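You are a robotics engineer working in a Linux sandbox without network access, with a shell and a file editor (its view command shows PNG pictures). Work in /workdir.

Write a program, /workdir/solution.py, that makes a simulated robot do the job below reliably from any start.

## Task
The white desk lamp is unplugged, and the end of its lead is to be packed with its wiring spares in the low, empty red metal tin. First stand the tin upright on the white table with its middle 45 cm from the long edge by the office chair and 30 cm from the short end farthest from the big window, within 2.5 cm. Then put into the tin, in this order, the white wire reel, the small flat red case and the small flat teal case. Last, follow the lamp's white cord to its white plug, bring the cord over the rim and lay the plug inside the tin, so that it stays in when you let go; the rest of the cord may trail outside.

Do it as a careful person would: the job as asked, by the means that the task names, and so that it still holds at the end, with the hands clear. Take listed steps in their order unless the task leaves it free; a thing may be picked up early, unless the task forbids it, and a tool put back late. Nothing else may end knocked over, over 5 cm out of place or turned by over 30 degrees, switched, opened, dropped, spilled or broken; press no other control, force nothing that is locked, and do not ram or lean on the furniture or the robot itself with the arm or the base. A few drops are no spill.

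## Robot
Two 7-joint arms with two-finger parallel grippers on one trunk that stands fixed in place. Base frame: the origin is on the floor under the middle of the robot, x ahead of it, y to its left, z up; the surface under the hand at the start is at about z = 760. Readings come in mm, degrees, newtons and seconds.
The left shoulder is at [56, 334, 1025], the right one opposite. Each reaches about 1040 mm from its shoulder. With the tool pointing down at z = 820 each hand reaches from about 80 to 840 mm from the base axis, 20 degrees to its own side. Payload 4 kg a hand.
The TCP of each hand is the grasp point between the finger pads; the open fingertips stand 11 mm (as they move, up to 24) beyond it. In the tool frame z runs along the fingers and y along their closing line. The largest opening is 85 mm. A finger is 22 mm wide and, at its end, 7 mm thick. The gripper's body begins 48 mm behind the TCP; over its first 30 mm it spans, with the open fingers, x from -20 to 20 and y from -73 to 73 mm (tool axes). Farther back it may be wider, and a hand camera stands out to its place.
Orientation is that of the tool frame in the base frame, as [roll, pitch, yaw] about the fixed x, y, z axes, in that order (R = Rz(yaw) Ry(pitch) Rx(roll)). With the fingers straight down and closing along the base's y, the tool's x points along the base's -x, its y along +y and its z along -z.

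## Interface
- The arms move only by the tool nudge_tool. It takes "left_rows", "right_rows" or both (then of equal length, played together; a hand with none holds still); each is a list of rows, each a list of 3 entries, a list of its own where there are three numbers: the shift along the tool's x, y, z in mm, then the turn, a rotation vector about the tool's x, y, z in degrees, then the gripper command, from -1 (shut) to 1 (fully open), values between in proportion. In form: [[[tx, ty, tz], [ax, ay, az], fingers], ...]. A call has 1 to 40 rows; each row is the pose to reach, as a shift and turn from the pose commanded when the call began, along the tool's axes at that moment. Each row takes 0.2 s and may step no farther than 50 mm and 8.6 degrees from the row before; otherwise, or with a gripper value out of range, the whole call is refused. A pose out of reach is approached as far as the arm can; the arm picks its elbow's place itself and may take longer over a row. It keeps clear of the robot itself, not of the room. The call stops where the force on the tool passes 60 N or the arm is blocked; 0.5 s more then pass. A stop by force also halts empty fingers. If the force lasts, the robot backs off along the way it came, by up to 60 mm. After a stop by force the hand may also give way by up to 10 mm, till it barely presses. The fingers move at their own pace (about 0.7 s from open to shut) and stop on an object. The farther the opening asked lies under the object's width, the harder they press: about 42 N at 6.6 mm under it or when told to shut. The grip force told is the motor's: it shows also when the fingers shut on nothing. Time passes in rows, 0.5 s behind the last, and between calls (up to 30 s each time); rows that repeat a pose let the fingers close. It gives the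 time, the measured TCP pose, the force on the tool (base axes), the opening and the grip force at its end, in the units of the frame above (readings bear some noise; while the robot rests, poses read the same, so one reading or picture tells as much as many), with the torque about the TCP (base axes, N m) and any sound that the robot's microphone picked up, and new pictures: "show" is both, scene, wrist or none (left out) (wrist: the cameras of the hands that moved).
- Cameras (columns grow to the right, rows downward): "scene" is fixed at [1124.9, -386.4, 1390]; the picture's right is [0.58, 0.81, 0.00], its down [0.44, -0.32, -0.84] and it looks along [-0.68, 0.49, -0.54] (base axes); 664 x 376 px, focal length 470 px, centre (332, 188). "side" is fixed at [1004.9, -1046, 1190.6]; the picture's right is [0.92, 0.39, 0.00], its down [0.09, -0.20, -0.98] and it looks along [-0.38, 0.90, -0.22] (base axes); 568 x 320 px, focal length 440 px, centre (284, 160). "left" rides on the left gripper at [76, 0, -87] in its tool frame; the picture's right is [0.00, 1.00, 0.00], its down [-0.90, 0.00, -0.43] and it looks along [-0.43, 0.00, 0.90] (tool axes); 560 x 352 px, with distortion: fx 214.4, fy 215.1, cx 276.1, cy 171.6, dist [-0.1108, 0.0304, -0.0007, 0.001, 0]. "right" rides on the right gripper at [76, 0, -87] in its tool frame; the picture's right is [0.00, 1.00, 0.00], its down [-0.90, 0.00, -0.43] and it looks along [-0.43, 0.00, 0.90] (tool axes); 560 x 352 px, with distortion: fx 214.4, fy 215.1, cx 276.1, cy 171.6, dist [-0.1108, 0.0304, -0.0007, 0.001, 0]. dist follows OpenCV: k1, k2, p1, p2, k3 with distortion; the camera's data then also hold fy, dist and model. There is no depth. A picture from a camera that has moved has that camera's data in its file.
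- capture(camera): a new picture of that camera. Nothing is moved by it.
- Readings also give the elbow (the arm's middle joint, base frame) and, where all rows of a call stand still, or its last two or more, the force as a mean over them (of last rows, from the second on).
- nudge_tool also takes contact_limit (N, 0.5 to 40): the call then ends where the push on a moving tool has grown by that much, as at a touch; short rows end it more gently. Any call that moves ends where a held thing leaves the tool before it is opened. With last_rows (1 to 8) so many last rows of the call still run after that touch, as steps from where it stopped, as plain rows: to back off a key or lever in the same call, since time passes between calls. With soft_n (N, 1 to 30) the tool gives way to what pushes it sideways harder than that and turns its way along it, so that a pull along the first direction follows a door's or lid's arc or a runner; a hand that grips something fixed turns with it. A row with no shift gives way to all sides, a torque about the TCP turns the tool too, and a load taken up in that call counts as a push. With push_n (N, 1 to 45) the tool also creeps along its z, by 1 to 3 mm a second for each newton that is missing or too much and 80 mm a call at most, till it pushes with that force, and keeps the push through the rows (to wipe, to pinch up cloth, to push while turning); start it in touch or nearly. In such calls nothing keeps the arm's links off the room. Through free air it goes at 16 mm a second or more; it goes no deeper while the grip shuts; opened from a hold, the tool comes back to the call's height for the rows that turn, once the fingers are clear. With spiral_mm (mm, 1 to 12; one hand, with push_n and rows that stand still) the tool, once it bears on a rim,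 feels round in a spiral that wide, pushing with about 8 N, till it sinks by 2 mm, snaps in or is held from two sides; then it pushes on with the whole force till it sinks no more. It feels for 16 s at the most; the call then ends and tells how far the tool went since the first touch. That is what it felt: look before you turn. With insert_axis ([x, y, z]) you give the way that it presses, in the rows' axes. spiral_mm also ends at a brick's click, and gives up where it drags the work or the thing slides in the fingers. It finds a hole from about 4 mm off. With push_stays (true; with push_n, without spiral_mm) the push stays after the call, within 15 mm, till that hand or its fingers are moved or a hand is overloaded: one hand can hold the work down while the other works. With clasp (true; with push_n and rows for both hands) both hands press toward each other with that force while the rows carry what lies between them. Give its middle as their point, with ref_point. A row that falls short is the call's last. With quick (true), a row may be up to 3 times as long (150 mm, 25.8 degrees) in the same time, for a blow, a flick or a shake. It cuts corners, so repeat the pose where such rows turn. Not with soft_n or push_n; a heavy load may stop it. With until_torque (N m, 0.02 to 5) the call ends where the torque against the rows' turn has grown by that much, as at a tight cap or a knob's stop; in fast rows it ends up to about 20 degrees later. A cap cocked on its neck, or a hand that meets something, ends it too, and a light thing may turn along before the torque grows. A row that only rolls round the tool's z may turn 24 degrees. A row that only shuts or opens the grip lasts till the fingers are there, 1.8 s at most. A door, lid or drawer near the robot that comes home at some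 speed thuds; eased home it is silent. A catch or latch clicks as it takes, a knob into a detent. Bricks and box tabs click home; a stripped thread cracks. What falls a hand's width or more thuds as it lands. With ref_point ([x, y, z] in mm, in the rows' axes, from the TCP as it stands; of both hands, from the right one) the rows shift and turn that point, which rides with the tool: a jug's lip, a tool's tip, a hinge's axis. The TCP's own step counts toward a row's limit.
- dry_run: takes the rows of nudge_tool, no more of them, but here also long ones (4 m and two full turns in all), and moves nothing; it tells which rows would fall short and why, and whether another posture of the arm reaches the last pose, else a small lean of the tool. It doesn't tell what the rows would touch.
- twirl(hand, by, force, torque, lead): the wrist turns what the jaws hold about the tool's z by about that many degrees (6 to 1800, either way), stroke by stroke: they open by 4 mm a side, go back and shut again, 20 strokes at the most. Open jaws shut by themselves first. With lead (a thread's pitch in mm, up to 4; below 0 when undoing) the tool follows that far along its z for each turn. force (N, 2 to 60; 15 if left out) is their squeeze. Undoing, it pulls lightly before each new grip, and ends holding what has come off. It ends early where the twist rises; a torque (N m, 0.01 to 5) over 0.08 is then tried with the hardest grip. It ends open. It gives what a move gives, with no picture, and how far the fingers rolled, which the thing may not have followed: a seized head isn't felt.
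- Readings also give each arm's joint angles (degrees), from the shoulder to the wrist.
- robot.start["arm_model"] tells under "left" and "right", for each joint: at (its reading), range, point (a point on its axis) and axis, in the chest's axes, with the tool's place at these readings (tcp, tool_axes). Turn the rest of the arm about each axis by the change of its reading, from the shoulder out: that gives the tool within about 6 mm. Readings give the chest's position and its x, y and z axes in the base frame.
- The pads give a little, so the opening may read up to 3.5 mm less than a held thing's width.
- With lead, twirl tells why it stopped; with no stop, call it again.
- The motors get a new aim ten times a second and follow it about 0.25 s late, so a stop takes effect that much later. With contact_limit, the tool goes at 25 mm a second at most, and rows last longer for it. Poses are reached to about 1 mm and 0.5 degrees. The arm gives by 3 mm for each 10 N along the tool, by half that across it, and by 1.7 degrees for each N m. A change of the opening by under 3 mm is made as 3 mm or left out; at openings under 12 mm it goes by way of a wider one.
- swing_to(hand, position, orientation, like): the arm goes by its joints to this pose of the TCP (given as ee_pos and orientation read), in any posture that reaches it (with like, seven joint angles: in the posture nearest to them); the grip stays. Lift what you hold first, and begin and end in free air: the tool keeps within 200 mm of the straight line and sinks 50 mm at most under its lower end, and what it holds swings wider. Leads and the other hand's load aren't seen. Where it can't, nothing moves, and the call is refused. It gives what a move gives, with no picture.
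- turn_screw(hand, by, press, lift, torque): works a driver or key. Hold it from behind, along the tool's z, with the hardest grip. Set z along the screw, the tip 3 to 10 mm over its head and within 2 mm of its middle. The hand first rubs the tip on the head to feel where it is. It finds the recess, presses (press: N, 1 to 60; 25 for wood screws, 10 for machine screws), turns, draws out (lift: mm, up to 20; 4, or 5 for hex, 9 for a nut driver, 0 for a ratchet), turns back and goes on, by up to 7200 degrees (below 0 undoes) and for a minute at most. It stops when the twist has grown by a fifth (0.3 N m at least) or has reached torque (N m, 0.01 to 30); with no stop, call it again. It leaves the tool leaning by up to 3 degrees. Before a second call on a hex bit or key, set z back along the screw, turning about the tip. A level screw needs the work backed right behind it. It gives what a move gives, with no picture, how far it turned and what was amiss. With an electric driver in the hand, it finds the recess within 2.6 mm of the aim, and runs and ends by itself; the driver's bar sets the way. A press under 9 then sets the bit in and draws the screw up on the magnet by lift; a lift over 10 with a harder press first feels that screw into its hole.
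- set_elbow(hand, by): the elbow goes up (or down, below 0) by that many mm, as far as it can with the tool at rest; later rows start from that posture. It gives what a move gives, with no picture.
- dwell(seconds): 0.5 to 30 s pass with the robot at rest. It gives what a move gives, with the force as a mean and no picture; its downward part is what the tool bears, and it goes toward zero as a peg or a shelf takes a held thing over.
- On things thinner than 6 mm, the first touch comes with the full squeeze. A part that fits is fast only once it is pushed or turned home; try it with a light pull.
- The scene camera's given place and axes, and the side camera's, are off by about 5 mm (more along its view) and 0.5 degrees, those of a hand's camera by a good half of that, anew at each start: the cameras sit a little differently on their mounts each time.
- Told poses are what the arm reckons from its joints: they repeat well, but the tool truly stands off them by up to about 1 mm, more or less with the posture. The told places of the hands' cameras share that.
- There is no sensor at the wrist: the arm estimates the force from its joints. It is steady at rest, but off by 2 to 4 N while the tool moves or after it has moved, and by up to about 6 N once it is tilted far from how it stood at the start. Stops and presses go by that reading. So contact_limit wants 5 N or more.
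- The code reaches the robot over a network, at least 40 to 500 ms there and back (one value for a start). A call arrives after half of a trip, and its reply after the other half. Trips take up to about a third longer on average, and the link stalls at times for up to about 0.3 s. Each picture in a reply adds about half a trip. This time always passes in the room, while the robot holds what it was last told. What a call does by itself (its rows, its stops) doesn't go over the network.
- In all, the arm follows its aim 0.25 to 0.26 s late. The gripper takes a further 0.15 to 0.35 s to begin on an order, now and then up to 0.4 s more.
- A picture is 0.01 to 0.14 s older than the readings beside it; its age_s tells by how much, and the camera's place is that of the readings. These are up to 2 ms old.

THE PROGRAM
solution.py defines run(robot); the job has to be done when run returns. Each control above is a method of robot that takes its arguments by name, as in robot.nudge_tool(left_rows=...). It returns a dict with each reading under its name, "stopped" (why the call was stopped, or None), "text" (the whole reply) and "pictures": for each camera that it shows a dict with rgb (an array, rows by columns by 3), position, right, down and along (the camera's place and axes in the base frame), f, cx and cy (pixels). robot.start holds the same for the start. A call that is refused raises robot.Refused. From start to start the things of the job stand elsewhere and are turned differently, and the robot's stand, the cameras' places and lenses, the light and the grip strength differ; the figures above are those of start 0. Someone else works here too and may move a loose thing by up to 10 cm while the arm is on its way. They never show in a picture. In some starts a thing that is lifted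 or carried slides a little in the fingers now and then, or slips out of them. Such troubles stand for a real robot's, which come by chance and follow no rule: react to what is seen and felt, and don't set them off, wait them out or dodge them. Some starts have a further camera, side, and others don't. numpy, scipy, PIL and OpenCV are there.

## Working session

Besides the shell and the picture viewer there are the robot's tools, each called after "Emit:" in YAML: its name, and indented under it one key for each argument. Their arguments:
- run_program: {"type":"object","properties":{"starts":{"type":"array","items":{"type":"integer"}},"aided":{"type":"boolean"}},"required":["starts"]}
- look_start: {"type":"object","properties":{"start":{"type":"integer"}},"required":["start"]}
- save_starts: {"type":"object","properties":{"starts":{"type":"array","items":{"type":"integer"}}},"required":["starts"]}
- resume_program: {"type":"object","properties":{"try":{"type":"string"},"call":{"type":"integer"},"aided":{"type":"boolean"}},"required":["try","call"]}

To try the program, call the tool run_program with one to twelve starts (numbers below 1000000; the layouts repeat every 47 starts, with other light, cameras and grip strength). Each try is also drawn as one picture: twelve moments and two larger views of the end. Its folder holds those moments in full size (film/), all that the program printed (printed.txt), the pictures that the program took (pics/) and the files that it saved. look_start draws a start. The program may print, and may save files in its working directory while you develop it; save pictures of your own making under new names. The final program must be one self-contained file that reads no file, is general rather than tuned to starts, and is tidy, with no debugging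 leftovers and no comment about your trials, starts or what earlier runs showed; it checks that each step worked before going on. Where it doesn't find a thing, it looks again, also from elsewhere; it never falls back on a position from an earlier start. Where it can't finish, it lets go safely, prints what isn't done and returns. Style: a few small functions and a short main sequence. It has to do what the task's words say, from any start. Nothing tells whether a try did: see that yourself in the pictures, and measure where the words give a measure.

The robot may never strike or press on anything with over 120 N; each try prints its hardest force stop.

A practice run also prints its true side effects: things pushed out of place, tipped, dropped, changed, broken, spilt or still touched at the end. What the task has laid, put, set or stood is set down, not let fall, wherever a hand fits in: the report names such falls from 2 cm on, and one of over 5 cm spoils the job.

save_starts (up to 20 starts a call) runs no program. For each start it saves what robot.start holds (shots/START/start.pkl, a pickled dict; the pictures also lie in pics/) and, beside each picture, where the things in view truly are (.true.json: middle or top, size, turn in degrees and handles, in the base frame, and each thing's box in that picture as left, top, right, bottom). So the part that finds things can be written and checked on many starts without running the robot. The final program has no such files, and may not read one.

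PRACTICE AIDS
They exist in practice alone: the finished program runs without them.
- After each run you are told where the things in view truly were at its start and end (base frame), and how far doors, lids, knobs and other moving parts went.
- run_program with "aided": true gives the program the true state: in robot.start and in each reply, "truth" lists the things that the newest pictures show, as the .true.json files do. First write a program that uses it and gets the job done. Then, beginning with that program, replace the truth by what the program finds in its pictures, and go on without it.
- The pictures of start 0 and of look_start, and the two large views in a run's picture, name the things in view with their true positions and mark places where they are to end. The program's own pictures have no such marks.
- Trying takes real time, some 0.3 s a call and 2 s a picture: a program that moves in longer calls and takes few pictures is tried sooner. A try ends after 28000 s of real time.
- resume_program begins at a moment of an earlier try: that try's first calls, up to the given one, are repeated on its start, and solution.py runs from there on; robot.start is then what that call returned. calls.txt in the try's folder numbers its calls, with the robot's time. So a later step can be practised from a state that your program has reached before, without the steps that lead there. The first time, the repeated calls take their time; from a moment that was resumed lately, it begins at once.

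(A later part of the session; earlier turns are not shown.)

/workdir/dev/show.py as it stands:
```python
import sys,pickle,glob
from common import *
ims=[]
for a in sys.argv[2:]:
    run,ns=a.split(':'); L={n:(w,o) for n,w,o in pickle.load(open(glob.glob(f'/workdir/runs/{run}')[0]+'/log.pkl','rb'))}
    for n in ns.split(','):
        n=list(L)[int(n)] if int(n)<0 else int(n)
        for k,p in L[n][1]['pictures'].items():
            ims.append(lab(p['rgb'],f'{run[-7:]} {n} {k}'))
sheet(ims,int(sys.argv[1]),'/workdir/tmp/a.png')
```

View /workdir/runs/036_start195/film.png

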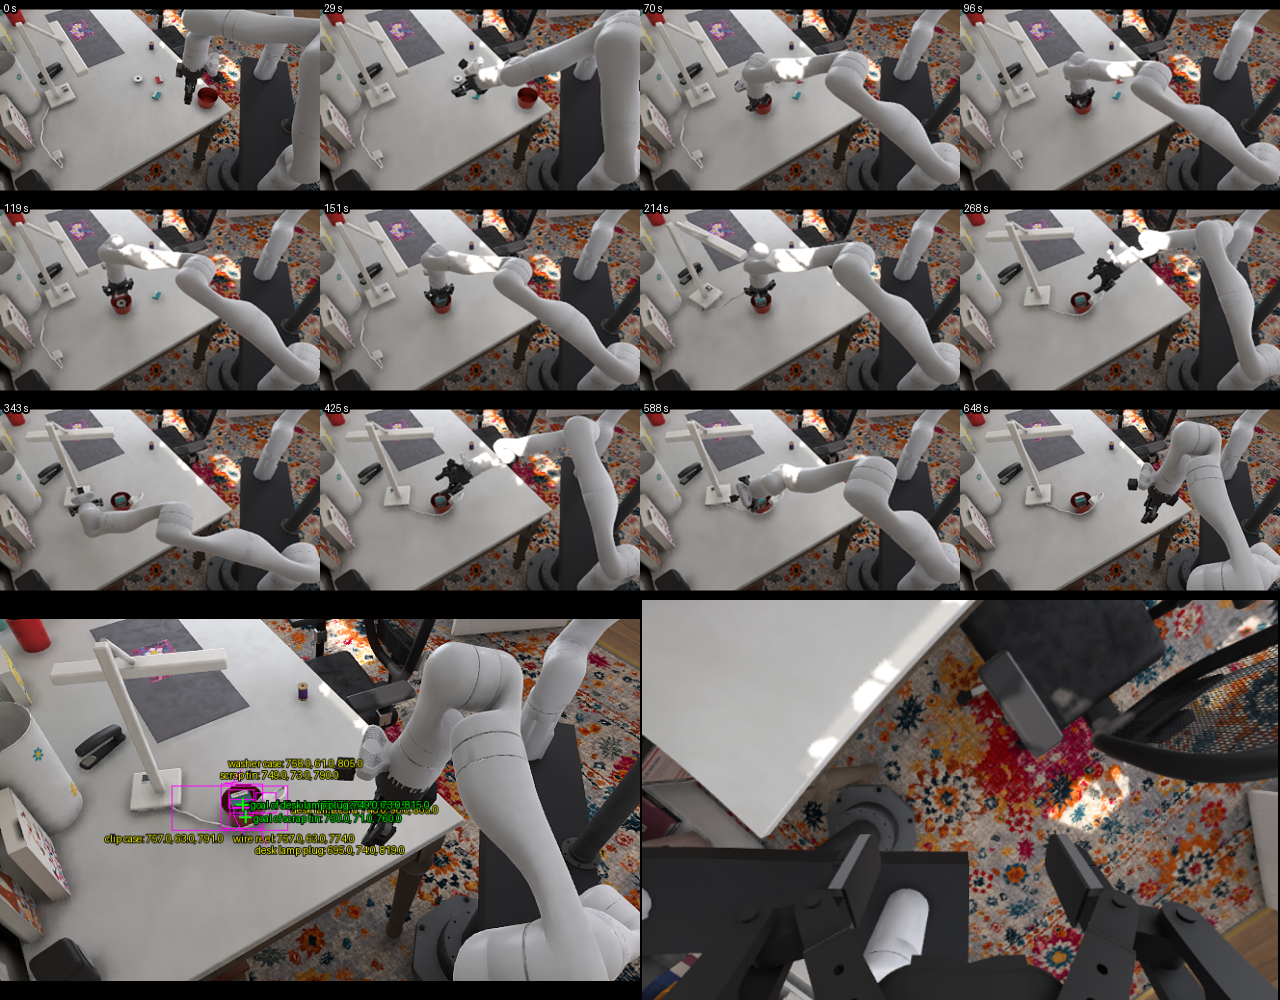

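```bash
cd /workdir; grep -n "" runs/036_start195/notes.txt | sed -n '/lay_plug/,$p' | cut -c1-200 | head -150; cat dev/rec.py dev/wrap_.py dev/endtruth.py
```

```text
137:>> lay_plug
138:87 fresh_plug>inspect_plug>look_at>travel>move>follow l t 162.1 [877.7, 387.2, 895.8] [-179.8, -35.9, 3.7] F [-1.5, 0.8, -0.6] w 85.2 0.1 [1, 56, 12, 57, -18, 33, 11] 1262  
139:88 pic ['left'] attempt>g>lay_plug>fresh_plug>inspect_plug>look_at>look
140:89 fresh_plug>inspect_plug>look_at>travel>move>follow l t 165.5 [877.9, 387.4, 899.6] [-179.8, -35.9, 3.7] F [-2.7, 2.8, 1.0] w 85.2 0.2 [1, 55, 13, 56, -17, 34, 10] 1263  
141:90 fresh_plug>inspect_plug>look_at>travel>move>follow l t 167.9 [856.5, 314.9, 850.7] [-180.0, -57.6, 48.5] F [-4.2, 0.5, 2.7] w 85.2 0.0 [41, 82, 71, 55, -20, 41, -66] 1079  
142:91 g>lay_plug>fresh_plug>inspect_plug>look_at>travel>raise_elbow l t 171.4 [856.2, 314.8, 849.6] [-179.8, -57.5, 48.4] F [-1.3, 1.8, 0.2] w 85.2 0.0 [27, 69, 22, 54, 48, 47, -102] 1173  
143:92 fresh_plug>inspect_plug>look_at>travel>move>follow l t 172.6 [856.4, 314.0, 827.3] [-179.9, -57.4, 48.9] F [-2.9, 0.8, 0.4] w 85.2 0.1 [27, 71, 22, 53, 48, 47, -103] 1156  
144:93 pic ['left'] attempt>g>lay_plug>fresh_plug>inspect_plug>look_at>look
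145:94 fresh_plug>inspect_plug>look_at>travel>move>follow l t 174.3 [857.2, 314.7, 850.5] [-179.9, -57.4, 49.0] F [-4.7, 0.1, 0.6] w 85.2 0.1 [27, 69, 22, 53, 47, 48, -101] 1171  
146:95 fresh_plug>inspect_plug>look_at>travel>move>follow l t 177.1 [830.2, 434.2, 900.5] [-179.9, -31.8, 3.4] F [-5.0, 1.6, 1.0] w 85.2 0.1 [-27, 58, -44, 62, 51, 43, -23] 1250  
147:96 g>lay_plug>fresh_plug>inspect_plug>look_at>travel>raise_elbow l t 179.5 [830.2, 434.0, 900.1] [-179.9, -31.7, 3.5] F [-2.8, 1.0, 0.5] w 85.2 0.0 [-15, 52, -14, 62, 13, 35, -3] 1285  
148:97 fresh_plug>inspect_plug>look_at>travel>move>follow l t 180.7 [829.7, 434.7, 856.7] [-179.9, -31.5, 3.5] F [-3.0, 1.3, 0.0] w 85.2 0.1 [-15, 55, -13, 64, 14, 30, -3] 1268  
149:98 pic ['left'] attempt>g>lay_plug>fresh_plug>inspect_plug>look_at>look
150:   plug [202.  797.2  32.7] boot 179.5 pitch -7.7 roll -4.8 up 1.0 score 233.2 err [ 0.1 -0.6  2.3] 0.2 tilt 10
151:>> plan_move plug
152:   plan ('left', 60, 15.4, [283.0, 455.0, 60.0], 'mark', -31.6) side askew 8 tip 0,9 tilt 44 lean 1 twist 42 gap 14 BERTH yaw 180 dip 15 roll -0 tilt 21 lean 0 twist 36 strain 78
153:99 g>lay_plug>take>travel>move>follow l t 186.4 [881.0, 425.1, 899.2] [178.8, -43.9, -38.3] F [-3.4, 2.4, -1.3] w 85.2 0.1 [-30, 74, -50, 33, 11, 56, 57] 1148  
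154:100 attempt>g>lay_plug>take>travel>raise_elbow l t 189.2 [881.2, 425.0, 899.1] [178.7, -43.9, -38.2] F [-3.4, 1.2, 1.3] w 85.2 0.0 [-22, 68, -8, 34, -35, 59, 72] 1183  
155:101 g>lay_plug>take>travel>move>follow l t 190.3 [881.0, 425.0, 850.4] [178.8, -44.0, -38.2] F [-3.7, 0.2, -1.5] w 85.2 0.0 [-22, 71, -8, 37, -37, 55, 77] 1164  
156:102 pic ['left'] RESUME>attempt>g>lay_plug>take>look
157:confirm_plug 2.1 [0.2 0.4 0. ]
158:103 attempt>g>lay_plug>take>grip l t 192.4 [881.1, 424.9, 849.2] [178.7, -43.9, -38.2] F [-3.2, 1.3, -1.8] w 60.4 0.2 [-22, 71, -8, 37, -37, 55, 76] 1164  
159:104 attempt>g>lay_plug>take>move>follow l t 194.1 [894.5, 415.7, 832.3] [179.0, -44.0, -38.0] F [-3.2, 1.8, -0.7] w 60.4 0.1 [-20, 74, -8, 33, -37, 54, 75] 1144  
160:105 attempt>g>lay_plug>take>feel>follow l t 196.7 [915.0, 395.3, 803.8] [179.1, -44.0, -38.6] F [-4.3, 2.2, -0.2] w 60.4 0.1 [-18, 80, -7, 24, -36, 56, 72] 1099  
161:106 pic ['left'] RESUME>attempt>g>lay_plug>take>look
162:107 attempt>g>lay_plug>take>grip l t 200.1 [914.9, 394.6, 803.8] [179.0, -43.9, -38.5] F [-5.2, 1.2, -0.2] w 36.0 39.2 [-18, 80, -7, 24, -36, 56, 72] 1099  
163:108 attempt>g>lay_plug>take>move>follow l t 202.4 [915.7, 395.1, 849.0] [179.1, -44.0, -38.6] F [-3.4, 0.4, -2.2] w 36.0 39.9 [-17, 77, -6, 22, -35, 60, 69] 1121  
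164:109 g>lay_plug>lower_plug>travel>move>follow l t 211.2 [775.7, 160.6, 890.1] [-179.7, -26.2, -51.9] F [1.3, 2.2, -2.9] w 36.0 39.4 [6, 53, 2, 57, -25, 54, 58] 1276  
165:110 g>lay_plug>lower_plug>travel>move>follow l t 214.2 [734.6, 93.6, 900.4] [179.8, -21.0, -55.7] F [-1.8, 2.3, -0.9] w 36.0 39.5 [15, 52, 4, 56, -21, 58, 52] 1286  
166:111 g>lay_plug>lower_plug>travel>move>follow l t 215.6 [735.2, 95.1, 880.9] [-179.7, -20.9, -55.8] F [-1.6, -0.7, 0.6] w 36.0 39.3 [15, 52, 4, 58, -20, 55, 53] 1280  
167:112 pic ['left'] RESUME>attempt>g>lay_plug>lower_plug>look
168:   fit tin 1 102 [750.7  71.6] err [ 1.7 -1.4] -0.0
169:113 attempt>g>lay_plug>lower_plug>move>follow l t 216.9 [735.8, 94.3, 875.0] [-179.8, -20.9, -55.8] F [-1.7, 1.1, -1.0] w 36.0 38.7 [15, 53, 4, 58, -21, 55, 53] 1277  
170:114 attempt>g>lay_plug>lower_plug>feel>follow l t 219.6 [736.4, 93.6, 844.1] [-179.9, -21.3, -55.7] F [-2.6, -1.5, 1.7] w 36.0 39.5 [14, 55, 2, 60, -21, 51, 54] 1266 stopped in row 9 (left hand): 
171:short 18.1 predicted 56.9
172:115 pic ['left'] RESUME>attempt>g>lay_plug>lower_plug>look
173:116 attempt>g>lay_plug>lower_plug>move>follow l t 220.9 [735.3, 93.5, 844.5] [179.6, -21.0, -55.4] F [-1.9, 0.8, 0.2] w 36.0 38.6 [14, 55, 2, 60, -21, 52, 54] 1265  
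174:117 attempt>g>lay_plug>lower_plug>let_go>grip l t 222.5 [735.5, 93.4, 844.8] [179.6, -21.1, -55.4] F [-2.2, 0.7, 1.1] w 43.9 0.7 [14, 55, 2, 60, -21, 51, 54] 1265  
175:118 g>lay_plug>lower_plug>let_go>move>follow l t 224.5 [724.4, 110.3, 895.6] [179.5, -21.1, -55.4] F [-1.3, 2.0, -3.0] w 43.9 0.4 [13, 50, 2, 61, -20, 56, 53] 1295  
176:>> inspect_tin
177:>> check_tin
178:119 g>check_tin>look_at>travel>move>follow l t 226.6 [686.5, 96.9, 905.3] [179.8, -25.5, -20.8] F [-1.9, 0.6, -2.9] w 85.2 0.3 [30, 40, 18, 83, -22, 35, 17] 1346  
179:120 pic ['left'] lay_plug>g>inspect_tin>g>check_tin>look_at>look
180:   fit tin 1 119 [751.2  72.5] err [ 1.2 -0.5] -0.0
181:   in tin: reel [13, 0, 14] t0 red case [12, 0, 31] t0 teal case [16, 0, 45] t0 plug [-102, -31, 96] t48 tin-goal [ 2.6 -2. ] tilt 0
182:121 g>inspect_tin>look_at>travel>move>follow l t 230.1 [693.1, 31.4, 899.4] [179.7, -60.8, 34.7] F [-3.7, 3.4, -0.5] w 84.8 0.1 [78, 81, 82, 70, -25, 47, -67] 1082  
183:122 g>lay_plug>g>inspect_tin>look_at>travel>raise_elbow l t 234.1 [693.0, 32.0, 900.0] [-179.9, -60.9, 34.4] F [-2.3, 1.5, -2.5] w 84.8 0.0 [55, 59, 16, 69, 57, 59, -117] 1237  
184:123 g>inspect_tin>look_at>travel>move>follow l t 235.1 [692.4, 32.0, 867.7] [-179.9, -60.5, 34.4] F [-4.1, 1.5, -0.7] w 85.2 0.2 [56, 62, 17, 69, 57, 57, -119] 1219  
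185:124 pic ['left'] attempt>g>lay_plug>g>inspect_tin>look_at>look
186:125 g>inspect_tin>look_at>travel>move>follow l t 236.7 [692.6, 33.6, 897.2] [-179.5, -60.2, 34.0] F [-1.9, 1.7, -2.3] w 85.2 0.1 [55, 59, 16, 69, 57, 58, -116] 1238  
187:126 g>inspect_tin>look_at>travel>move>follow l t 239.6 [713.0, 85.0, 902.4] [-179.8, -25.1, -20.8] F [-4.0, 0.4, -0.4] w 85.2 0.0 [-1, 52, -45, 74, 51, 47, -32] 1290  
188:127 g>lay_plug>g>inspect_tin>look_at>travel>raise_elbow l t 241.8 [713.2, 85.0, 902.3] [-179.9, -25.2, -20.7] F [-4.0, 2.4, 0.1] w 85.2 0.1 [12, 45, -16, 74, 19, 38, -13] 1325  
189:128 g>inspect_tin>look_at>travel>move>follow l t 244.6 [733.3, 140.9, 900.1] [179.9, -60.7, -75.6] F [-3.5, 0.4, -0.7] w 85.2 0.1 [-33, 82, -78, 67, 22, 47, 71] 1087  
190:129 g>lay_plug>g>inspect_tin>look_at>travel>raise_elbow l t 249.0 [733.2, 141.1, 900.2] [-179.7, -60.6, -75.9] F [-4.0, 1.7, -2.7] w 85.2 0.0 [-8, 59, -2, 68, -68, 66, 121] 1242  
191:130 g>inspect_tin>look_at>travel>move>follow l t 250.1 [733.7, 141.2, 866.7] [179.9, -60.4, -75.7] F [-3.2, -0.8, -1.2] w 85.2 0.1 [-8, 62, -2, 68, -69, 65, 124] 1222  
192:131 pic ['left'] attempt>g>lay_plug>g>inspect_tin>look_at>look
193:   plug in tin [-70.3  -7.5  57.8] body [-67.6  -6.   66.7] cord [-0.1  1.  -0.1] top [0.3 0.2 0.9] 48.1
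194:TROUBLE the plug doesn't lie down in the tin
195:>> lay_plug
196:>> inspect_tin
197:>> check_tin
198:132 g>check_tin>look_at>travel>move>follow l t 253.7 [733.9, 141.5, 898.1] [179.5, -60.2, -75.4] F [-4.5, 0.4, -3.4] w 85.2 0.2 [-8, 59, -2, 68, -67, 66, 120] 1240  
199:133 g>check_tin>look_at>travel>move>follow l t 256.4 [687.0, 96.9, 906.9] [179.6, -25.8, -20.4] F [-2.8, 1.0, 0.0] w 85.2 0.0 [47, 47, 50, 84, -55, 46, 39] 1310  
200:134 pic ['left'] fresh_plug>g>inspect_tin>g>check_tin>look_at>look
201:   fit tin 1 92 [753.   72.2] err [ 3.  -0.8] -0.0
202:   in tin: reel [12, 0, 14] t0 red case [12, 0, 31] t0 teal case [15, 1, 45] t0 plug [-54, 6, 67] t32 tin-goal [ 2.6 -2. ] tilt 0
203:135 g>inspect_tin>look_at>travel>move>follow l t 260.1 [694.2, 31.7, 899.7] [-179.5, -60.8, 33.9] F [-5.2, 2.4, 0.0] w 85.2 0.0 [78, 90, 97, 70, -46, 54, -55] 1020  
204:136 lay_plug>fresh_plug>g>inspect_tin>look_at>travel>raise_elbow l t 264.8 [694.2, 32.1, 899.7] [-179.6, -60.8, 34.0] F [-4.0, 1.3, -0.8] w 85.2 0.0 [57, 60, 20, 69, 54, 57, -115] 1234  
205:137 g>inspect_tin>look_at>travel>move>follow l t 265.9 [694.1, 32.8, 866.4] [180.0, -60.4, 34.5] F [-5.1, 0.4, 1.1] w 85.2 0.0 [57, 63, 21, 69, 54, 55, -118] 1215  
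206:138 pic ['left'] g>lay_plug>fresh_plug>g>inspect_tin>look_at>look
207:139 g>inspect_tin>look_at>travel>move>follow l t 267.5 [694.4, 32.9, 900.1] [-180.0, -60.3, 34.4] F [-5.0, 1.9, -0.6] w 85.2 0.1 [57, 60, 20, 69, 53, 57, -114] 1236  
208:140 g>inspect_tin>look_at>travel>move>follow l t 270.6 [715.2, 86.2, 900.9] [179.8, -25.1, -20.6] F [-2.2, 0.8, 0.4] w 85.2 0.0 [-1, 52, -44, 73, 50, 47, -31] 1290  
209:141 lay_plug>fresh_plug>g>inspect_tin>look_at>travel>raise_elbow l t 272.9 [715.2, 85.9, 900.4] [179.8, -25.1, -20.6] F [-2.6, 1.4, -0.1] w 85.2 0.1 [14, 44, -11, 74, 12, 37, -8] 1326  
210:142 g>inspect_tin>look_at>travel>move>follow l t 275.8 [735.3, 140.2, 900.3] [-179.8, -60.1, -75.7] F [-4.7, 1.5, -0.7] w 85.2 0.1 [-33, 80, -74, 66, 16, 46, 74] 1104  
211:143 lay_plug>fresh_plug>g>inspect_tin>look_at>travel>raise_elbow l t 279.6 [735.1, 140.5, 900.2] [180.0, -60.1, -75.5] F [-3.4, -0.7, -2.2] w 85.2 0.1 [-13, 60, -14, 68, -58, 60, 117] 1237  
212:144 g>inspect_tin>look_at>travel>move>follow l t 280.7 [735.6, 140.8, 866.3] [-180.0, -60.6, -75.5] F [-3.7, 0.2, -2.5] w 85.2 0.1 [-14, 63, -15, 68, -59, 58, 120] 1214  
213:145 pic ['left'] g>lay_plug>fresh_plug>g>inspect_tin>look_at>look
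214:   plug in tin [-50.5 -24.6  16.8] body [-47.6 -26.8  25.6] cord [ 0.6 -0.7 -0.4] top [ 0.3 -0.2  0.9] 54.3
215:>> find_plug
216:146 find_plug>cord_views>look_at>travel>move>follow l t 287.1 [765.3, 238.5, 901.8] [-179.8, -25.3, -7.9] F [-3.5, 1.6, 1.5] w 85.2 0.1 [28, 50, 43, 73, -47, 47, 30] 1293  
217:147 where>g>find_plug>cord_views>look_at>travel>raise_elbow l t 289.0 [765.4, 238.5, 902.1] [-179.8, -25.3, -7.9] F [-2.0, 2.1, -0.7] w 85.2 0.1 [17, 46, 18, 72, -21, 40, 15] 1318  
218:148 find_plug>cord_views>look_at>travel>move>follow l t 290.8 [794.4, 336.2, 937.9] [179.6, -53.3, 0.3] F [-3.5, 2.4, -1.2] w 85.2 0.1 [-8, 40, -11, 96, -25, -10, 30] 1346  
219:149 pic ['left'] fresh_plug>where>g>find_plug>cord_views>look_at>look
220:150 find_plug>cord_views>look_at>travel>move>follow l t 293.9 [714.7, 215.0, 958.8] [-179.9, -25.2, -10.3] F [-2.3, 0.6, -0.4] w 85.2 0.1 [21, 36, 19, 79, -18, 42, 14] 1363  
221:151 find_plug>cord_views>look_at>travel>move>follow l t 295.7 [634.2, 93.6, 980.1] [-179.8, -47.4, -22.6] F [-4.2, 2.9, -0.9] w 85.2 0.0 [20, 24, -2, 111, -24, -2, 25] 1410  
222:152 pic ['left'] fresh_plug>where>g>find_plug>cord_views>look_at>look
223:153 find_plug>cord_views>look_at>travel>move>follow l t 297.8 [587.7, 162.5, 966.9] [179.6, -25.1, -18.1] F [-2.1, 2.0, -0.6] w 85.2 0.2 [32, 22, 20, 101, -17, 34, 16] 1413  
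224:154 find_plug>cord_views>look_at>travel>move>follow l t 299.6 [539.0, 231.0, 955.2] [-179.8, -45.4, -12.1] F [-3.8, 2.0, -0.3] w 85.2 0.1 [-5, 14, -19, 133, -21, -13, 23] 1433  
225:155 pic ['left'] fresh_plug>where>g>find_plug>cord_views>look_at>look
226:156 find_plug>inspect_plug>look_at>travel>move>follow l t 307.6 [626.9, 212.3, 947.2] [-179.9, -24.8, -12.4] F [-3.6, 0.0, 0.0] w 85.2 0.0 [23, 27, 16, 98, -15, 33, 14] 1400  
227:157 find_plug>inspect_plug>look_at>travel>move>follow l t 309.3 [713.6, 194.3, 940.1] [-179.8, -39.6, -35.2] F [-3.1, 3.3, 0.6] w 85.2 0.1 [-8, 37, -17, 92, -28, 21, 56] 1364  
228:158 find_plug>inspect_plug>look_at>travel>move>follow l t 311.9 [829.7, 169.3, 851.5] [-179.8, -39.7, -35.1] F [-2.3, 2.6, -1.4] w 85.2 0.0 [-1, 56, -12, 68, -25, 24, 53] 1259  
229:159 pic ['left'] fresh_plug>where>g>find_plug>inspect_plug>look_at>look
230:160 find_plug>inspect_plug>look_at>travel>move>follow l t 317.8 [828.0, 31.0, 867.6] [-179.4, -67.1, 28.9] F [-4.2, 0.9, -0.2] w 85.2 0.1 [60, 97, 103, 46, -48, 52, -64] 970  
231:161 where>g>find_plug>inspect_plug>look_at>travel>raise_elbow l t 322.6 [828.2, 31.6, 867.9] [-179.5, -67.1, 29.1] F [-3.8, 2.4, -1.6] w 85.2 0.2 [48, 75, 24, 45, 54, 53, -106] 1131  
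232:162 pic ['left'] fresh_plug>where>g>find_plug>inspect_plug>look_at>look
233:163 find_plug>inspect_plug>look_at>travel>move>follow l t 325.1 [716.0, 75.7, 939.0] [-179.6, -67.1, 29.0] F [-3.0, 1.3, 0.4] w 85.2 0.1 [60, 56, 29, 80, 63, 46, -122] 1257  
234:164 find_plug>inspect_plug>look_at>travel>move>follow l t 327.9 [727.1, 141.9, 940.6] [-179.9, -25.3, -16.0] F [-2.6, 1.0, -0.6] w 85.2 0.1 [-6, 48, -44, 72, 45, 50, -28] 1310  
235:165 find_plug>inspect_plug>look_at>travel>move>follow l t 330.0 [739.0, 208.0, 939.5] [179.8, -47.1, -50.1] F [-2.8, 2.0, -1.4] w 85.2 0.1 [-38, 65, -74, 82, 46, 33, 23] 1206  
236:166 where>g>find_plug>inspect_plug>look_at>travel>raise_elbow l t 334.6 [738.9, 207.4, 939.5] [179.7, -47.1, -50.1] F [-3.8, 1.5, -0.7] w 85.2 0.1 [-16, 44, -17, 83, -49, 35, 92] 1329  
237:167 find_plug>inspect_plug>look_at>travel>move>follow l t 336.5 [857.9, 186.5, 811.8] [179.7, -47.5, -50.1] F [-4.3, 1.1, -1.7] w 85.2 0.0 [-8, 68, -12, 55, -46, 38, 89] 1184  
238:168 pic ['left'] fresh_plug>where>g>find_plug>inspect_plug>look_at>look
239:   plug [418.5 596.9  22. ] boot 83.2 pitch 0.9 roll 67.8 up 0.4 score 160.6 err [234.7  28.  -40.6] 156.5 tilt 46
240:>> plan_move plug
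241:   plan ('left', 30, 14.1, [284.0, 456.0, 61.0], 'mark', -63.6) sleeve askew 0 tip 34,12 tilt 53 lean 52 twist 61 gap 30 BERTH yaw 45 dip 30 roll 120 tilt 42 lean 0 twist 9 strain 61
242:>> fetch_plug
243:>> plan_move plug
244:   plan ('left', 60, 18.0, [199.0, 629.0, 22.0], 'mark', -59.8) end askew 0 tip 5,-8 tilt 52 lean -1 twist 39 gap 30 strain 20
245:169 g>fetch_plug>take>travel>move>follow l t 342.6 [888.9, 151.5, 844.4] [-178.1, -52.3, -53.1] F [-3.9, 2.3, 0.2] w 85.2 0.1 [-6, 70, -14, 47, -47, 40, 88] 1170  
246:170 pic ['left'] attempt>g>lay_plug>g>fetch_plug>take>look
247:confirm_plug 1.7 [-0.3 -1.3  0. ]
248:171 g>lay_plug>g>fetch_plug>take>grip l t 344.8 [888.8, 151.4, 844.8] [-178.1, -52.5, -53.1] F [-5.3, 1.4, -2.2] w 60.4 0.1 [-6, 70, -14, 48, -47, 39, 88] 1170  
249:172 lay_plug>g>fetch_plug>take>move>follow l t 345.8 [901.0, 137.3, 830.7] [-178.7, -52.3, -53.0] F [-3.7, 1.0, -2.3] w 60.4 0.0 [-4, 74, -13, 41, -46, 42, 85] 1145  
250:173 lay_plug>g>fetch_plug>take>feel>follow l t 348.5 [922.2, 111.4, 804.9] [-178.5, -51.9, -52.8] F [-3.6, 2.6, -1.1] w 60.4 0.0 [0, 80, -10, 30, -44, 43, 79] 1100  
251:174 pic ['left'] attempt>g>lay_plug>g>fetch_plug>take>look
252:175 g>lay_plug>g>fetch_plug>take>grip l t 351.0 [921.9, 111.1, 804.3] [-178.5, -51.9, -52.8] F [-5.3, 2.5, -1.5] w 0.0 29.4 [0, 80, -10, 30, -44, 43, 79] 1100  
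253:176 g>lay_plug>g>fetch_plug>take>grip l t 352.9 [922.0, 111.0, 804.4] [-178.5, -51.9, -52.8] F [-5.3, 2.6, -1.5] w 59.5 0.1 [0, 80, -10, 30, -44, 43, 79] 1100  
254:TROUBLE the grip on the plug is 0 mm wide
255:177 RESUME>attempt>recover>move>follow l t 354.6 [893.8, 144.5, 839.0] [-178.5, -51.9, -52.8] F [-3.3, 0.7, -1.5] w 59.5 0.1 [-5, 71, -14, 45, -46, 40, 86] 1161  
256:>> lay_plug
257:178 fresh_plug>inspect_plug>look_at>travel>move>follow l t 356.3 [832.4, 167.8, 847.8] [180.0, -39.6, -35.4] F [-1.1, 2.4, -0.6] w 85.2 0.0 [5, 56, 2, 67, -45, 29, 66] 1258  
258:179 pic ['left'] attempt>g>lay_plug>fresh_plug>inspect_plug>look_at>look
259:180 fresh_plug>inspect_plug>look_at>travel>move>follow l t 359.8 [714.8, 193.6, 940.3] [-179.9, -39.5, -35.4] F [-4.1, 1.7, -1.3] w 85.2 0.0 [0, 36, -4, 92, -46, 26, 70] 1368  
260:181 fresh_plug>inspect_plug>look_at>travel>move>follow l t 361.4 [721.9, 139.5, 939.2] [179.9, -25.1, -16.2] F [-1.2, 1.1, -1.2] w 85.2 0.1 [36, 44, 38, 75, -38, 47, 26] 1327  
261:182 fresh_plug>inspect_plug>look_at>travel>move>follow l t 364.1 [729.7, 85.2, 940.9] [-180.0, -67.5, 29.4] F [-3.7, 1.7, -0.3] w 85.2 0.1 [77, 85, 91, 81, -41, 35, -49] 1055  
262:183 g>lay_plug>fresh_plug>inspect_plug>look_at>travel>raise_elbow l t 369.3 [729.6, 85.7, 941.1] [179.9, -67.5, 29.8] F [-3.7, 2.8, 1.4] w 85.2 0.1 [52, 55, 18, 79, 72, 52, -125] 1266  
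263:184 fresh_plug>inspect_plug>look_at>travel>move>follow l t 371.1 [842.3, 45.2, 852.6] [-179.8, -67.5, 29.8] F [-3.9, 0.3, -0.8] w 85.2 0.1 [43, 77, 15, 43, 64, 56, -109] 1120  
264:185 pic ['left'] attempt>g>lay_plug>fresh_plug>inspect_plug>look_at>look
265:186 fresh_plug>inspect_plug>look_at>travel>move>follow l t 373.6 [729.7, 86.1, 939.7] [179.9, -67.5, 29.8] F [-3.4, 2.6, -0.8] w 85.2 0.0 [52, 55, 18, 79, 73, 52, -125] 1266  
266:187 fresh_plug>inspect_plug>look_at>travel>move>follow l t 376.4 [733.0, 148.1, 940.5] [-179.9, -25.1, -15.6] F [-4.1, 2.4, 1.8] w 85.2 0.0 [-8, 50, -49, 71, 50, 53, -30] 1298  
267:188 g>lay_plug>fresh_plug>inspect_plug>look_at>travel>raise_elbow l t 378.5 [732.6, 147.9, 940.0] [-179.9, -25.0, -15.5] F [-3.9, 2.0, 1.0] w 85.2 0.1 [4, 43, -21, 71, 22, 44, -14] 1334  
268:189 fresh_plug>inspect_plug>look_at>travel>move>follow l t 380.6 [735.7, 210.6, 939.6] [-179.8, -47.6, -50.4] F [-3.3, 1.2, -0.1] w 85.2 0.0 [-36, 58, -61, 84, 21, 27, 41] 1254  
269:190 g>lay_plug>fresh_plug>inspect_plug>look_at>travel>raise_elbow l t 384.8 [735.7, 210.4, 939.8] [-179.9, -47.6, -50.4] F [-3.4, 2.7, -1.2] w 85.2 0.1 [-6, 42, 1, 85, -65, 43, 103] 1338  
270:191 fresh_plug>inspect_plug>look_at>travel>move>follow l t 387.3 [854.3, 188.8, 819.5] [-179.9, -47.6, -50.4] F [-3.5, 3.0, -1.8] w 85.2 0.0 [-2, 66, 4, 57, -64, 44, 96] 1197  
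271:192 pic ['left'] attempt>g>lay_plug>fresh_plug>inspect_plug>look_at>look
272:   plug [421.2 596.6  21.5] boot 92.3 pitch 13.9 roll 66.5 up 0.3 score 155.0 err [235.7  25.5 -40.6] -161.9 tilt 46
273:>> plan_move plug
274:   plan ('left', 30, 13.3, [284.0, 456.0, 61.0], 'mark', -56.4) sleeve askew 0 tip 35,10 tilt 51 lean 47 twist 61 gap 30 BERTH yaw 45 dip 30 roll 120 tilt 30 lean 0 twist 9 strain 54
275:>> fetch_plug
276:>> plan_move plug
277:   plan ('left', 66, 21.1, [199.0, 629.0, 21.0], 'mark', -63.3) end askew 0 tip 5,-8 tilt 51 lean -8 twist 32 gap 23 strain 3
278:193 g>fetch_plug>take>travel>move>follow l t 394.6 [875.8, 128.8, 849.6] [-168.1, -49.1, -46.5] F [-3.5, 1.1, -0.3] w 85.2 0.0 [7, 60, 0, 66, -73, 19, 98] 1235  
279:194 g>fetch_plug>take>travel>move>follow l t 396.3 [874.9, 127.7, 845.6] [-167.9, -49.8, -46.7] F [-3.6, 2.4, 0.0] w 85.2 0.1 [6, 60, -3, 67, -75, 17, 102] 1233  
280:195 pic ['left'] attempt>g>lay_plug>g>fetch_plug>take>look
281:confirm_plug 1.7 [-2.3  0.5  0. ]
282:196 g>lay_plug>g>fetch_plug>take>grip l t 398.5 [875.0, 127.9, 845.9] [-167.9, -49.8, -46.7] F [-3.7, 2.2, 0.1] w 66.5 0.1 [6, 60, -3, 67, -75, 17, 102] 1233  
283:197 lay_plug>g>fetch_plug>take>move>follow l t 399.7 [890.8, 119.9, 830.7] [-167.9, -49.1, -46.7] F [-3.7, 2.7, -1.6] w 66.5 0.1 [9, 64, 2, 62, -72, 19, 95] 1212  
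284:198 lay_plug>g>fetch_plug>take>feel>follow l t 402.2 [918.7, 102.5, 804.9] [-167.7, -49.8, -46.8] F [-3.3, 2.5, -0.9] w 66.5 0.1 [11, 70, 5, 53, -70, 21, 89] 1168  
285:199 pic ['left'] attempt>g>lay_plug>g>fetch_plug>take>look
286:200 g>lay_plug>g>fetch_plug>take>grip l t 404.6 [918.6, 102.9, 805.6] [-167.7, -49.9, -46.8] F [-3.2, 2.4, -0.9] w 0.0 24.6 [11, 70, 5, 53, -70, 21, 89] 1169  


# DEV ONLY
import pickle, time
LOG = []
TRUTH = {}
NAMES = {"scrap tin": "tin", "wire reel": "reel", "clip case": "red case", "washer case": "teal case", "desk lamp plug": "plug"}
_notes = open("notes.txt", "w")
def note(*a):
    s = " ".join(str(np.round(x, 1)) if isinstance(x, (np.ndarray, float, np.floating)) else str(x) for x in a)
    _notes.write(s + "\n"); _notes.flush()
class Recorder:
    def __init__(s, robot):
        s.r = robot; s.start = robot.start; s.Refused = robot.Refused; s.n = 0; s.tag = "start"; s.keep(robot.start, "start", {})
    def keep(s, o, name, kw):
        import inspect
        who = ">".join(f.function for f in inspect.stack(0)[2:9][::-1] if f.function not in ("play", "call", "<module>", "run", "main", "<lambda>"))
        for t in o.get("truth") or []:
            TRUTH[NAMES.get(t["name"], t["name"])] = t
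        if o.get("pictures"):
            LOG.append((s.n, who, o)); note(s.n, "pic", list(o["pictures"]), who)
        elif "left_ee_pos" in o:
            side = "right" if "right_rows" in kw or kw.get("hand") == "right" else "left"
            note(s.n, who, side[0], "t", o["time_s"], o[side + "_ee_pos"], o[side + "_orientation"], "F", o[side + "_ft_force"], "w", o[side + "_grip_width"], o[side + "_grasp_force"], [round(j) for j in o[side + "_joint angles"]], round(o[side + "_elbow"][2]), o["stopped"] or "", [l for l in o["text"].split("\n") if "sound" in l or "heard" in l] or "")
    def __getattr__(s, name):
        def call(*a, **kw):
            o = getattr(s.r, name)(*a, **kw); s.n += 1; s.keep(o, name, kw); return o
        return call
    def save(s):
        pickle.dump(LOG, open("log.pkl", "wb"))

_run = run
def rel(bench, n):
    t = TRUTH.get(n)
    if not t or "tin" not in TRUTH: return ""
    R = turn("z", bench.left.bearing(bench.goal) - 35)
    return f"{n} {np.round((np.array(t['centre']) - np.r_[TRUTH['tin']['centre'][:2], 760]) @ R).astype(int).tolist()} t{t['tilt']}"
def _logged(f):
    def g(*a, **k):
        note(">>", f.__name__, *[x for x in a if isinstance(x, str)])
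        try: r = f(*a, **k)
        finally:
            b = a[0]
            if f.__name__ in ("check_tin",) and TRUTH: note("   in tin:", *[rel(b, n) for n in (*SPARES, "plug")], "tin-goal", np.array(TRUTH["tin"]["centre"][:2]) - b.goal[:2], "tilt", TRUTH["tin"]["tilt"])
        if f.__name__ == "plan_move": note("   plan", r and (r.arm.side, r.grip.opening, round(float(r.grip.cost), 1), ((r.target.p - b.table.p) @ b.table.R).round().tolist(), "mark", round(float(r.mark), 1)), describe(b, r) if r and a[1] == "plug" else "")
        return r
    return g
for _n in ("stand_tin", "pack", "lay_plug", "fetch_plug", "fetch_near", "find_plug", "check_tin", "plan_move", "inspect_tin"):
    globals()[_n] = _logged(globals()[_n])
_fit_plug = fit_plug
def fit_plug(views, place, *a, **k):
    r = _fit_plug(views, place, *a, **k)
    if sys._getframe(1).f_code.co_name == "inspect_plug":
        b = sys._getframe(1).f_locals["bench"]; t = TRUTH.get("plug")
        note("   plug", (r[0].p - b.table.p) @ b.table.R, "boot", heading_of(r[0].R[:, 0]) + 45, "pitch", np.degrees(np.arcsin(r[0].R[2, 0])), "roll", np.degrees(np.arcsin(r[0].R[2, 1])), "up", r[0].R[2, 2], "score", r[1] * 100, *(["err", r[0].p - 9.5 * r[0].R[:, 2] - t["centre"], wrap(heading_of(r[0].R[:, 1]) - t["yaw"]), "tilt", t["tilt"]] if t else []))
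    return r
import sys
_fit = fit
def fit(view, image, name, places, *a):
    pose, score = _fit(view, image, name, places, *a)
    t = TRUTH.get(name)
    note("   fit", name, len(places), round(score * 100), pose.p[:2], *(["err", pose.p[:2] - t["centre"][:2], wrap(heading_of(pose.R[:, 0]) - t["yaw"] - 90) * ("case" in name)] if t else []))
    return pose, score
def run(robot):
    robot = Recorder(robot)
    try: RESUME(robot) if RESUME else _run(robot)
    finally: robot.save()
RESUME = None

def describe(b, r):
    e = compose(b.things["plug"], r.grip.entry); h = r.grip.hold; tip = backed(h, -fingertip(r.grip.width)).p @ h.R
    s = f"{ {35:'side',39:'end',24:'face',8:'sleeve'}[int(r.grip.width)] } askew {angle_between(h, r.grip.entry):.0f} tip {tip[0]:.0f},{tip[2]:.0f} tilt {np.degrees(np.arccos(-e.R[2, 2])):.0f} lean {np.degrees(np.arcsin(e.R[2, 1])):.0f} twist {b.left.twist(e):.0f} gap {room(b.left, batch([e]), r.grip.opening, b.blocks(['plug']))[0]:.0f}"
    if "tin" in b.things and apart(r.target.p, b.things["tin"].p) < 40:
        Q = tin_frame(b).R.T @ r.target.R; t = compose(r.target, h)
        s += f" BERTH yaw {heading_of(Q[:, 0]):.0f} dip {np.degrees(np.arcsin(.9999*Q[2, 0])):.0f} roll {np.degrees(np.arctan2(Q[2, 1], Q[2, 2])):.0f} tilt {np.degrees(np.arccos(-t.R[2, 2])):.0f} lean {np.degrees(np.arcsin(t.R[2, 1])):.0f} twist {b.left.twist(t):.0f}"
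    return s + f" strain {cord_strain(b, b.things['plug'], r.target):.0f}"

_B = []
_init = Bench.__init__
def _binit(self, robot): _init(self, robot); _B.append(self)
Bench.__init__ = _binit
def RESUME(robot):
    _run(robot); robot.capture(camera="scene"); b = _B[0]
    if TRUTH: print("END", rel(b, "plug"), "lamp", TRUTH.get("desk lamp", {}).get("yaw", 999) + 45, "layings", b.layings)
```

```bash
cd /workdir/dev; python show.py 3 '036_start195:88,93,98,102,106,112,115,120,124,131,134,145'; ls ../runs/036_start195/film; cat ../runs/036_start195/printed.txt | tail -30 | cut -c1-250
```

```text
00_0s.png
01_29s.png
02_70s.png
03_96s.png
04_119s.png
05_151s.png
06_214s.png
07_268s.png
08_343s.png
09_425s.png
10_588s.png
11_648s.png
Trouble in laying the plug into the tin: the plug doesn't lie down in the tin.
Trouble in laying the plug into the tin: the grip on the plug is 0 mm wide.
Trouble in laying the plug into the tin: the grip on the plug is 0 mm wide.
Trouble in laying the plug into the tin: the grip on the plug is 0 mm wide.
Trouble in laying the plug into the tin: the grip on the plug is 0 mm wide.
Trouble in laying the plug into the tin: row 1 steps farther than a row can; nothing moved.
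Trouble in laying the plug into the tin: the grip on the plug is 0 mm wide.
Trouble in laying the plug into the tin: row 1 steps farther than a row can; nothing moved.
Not done: laying the plug into the tin, and what follows it.
END plug [-31, -44, 59] t46 lamp 67.0 layings 1
```

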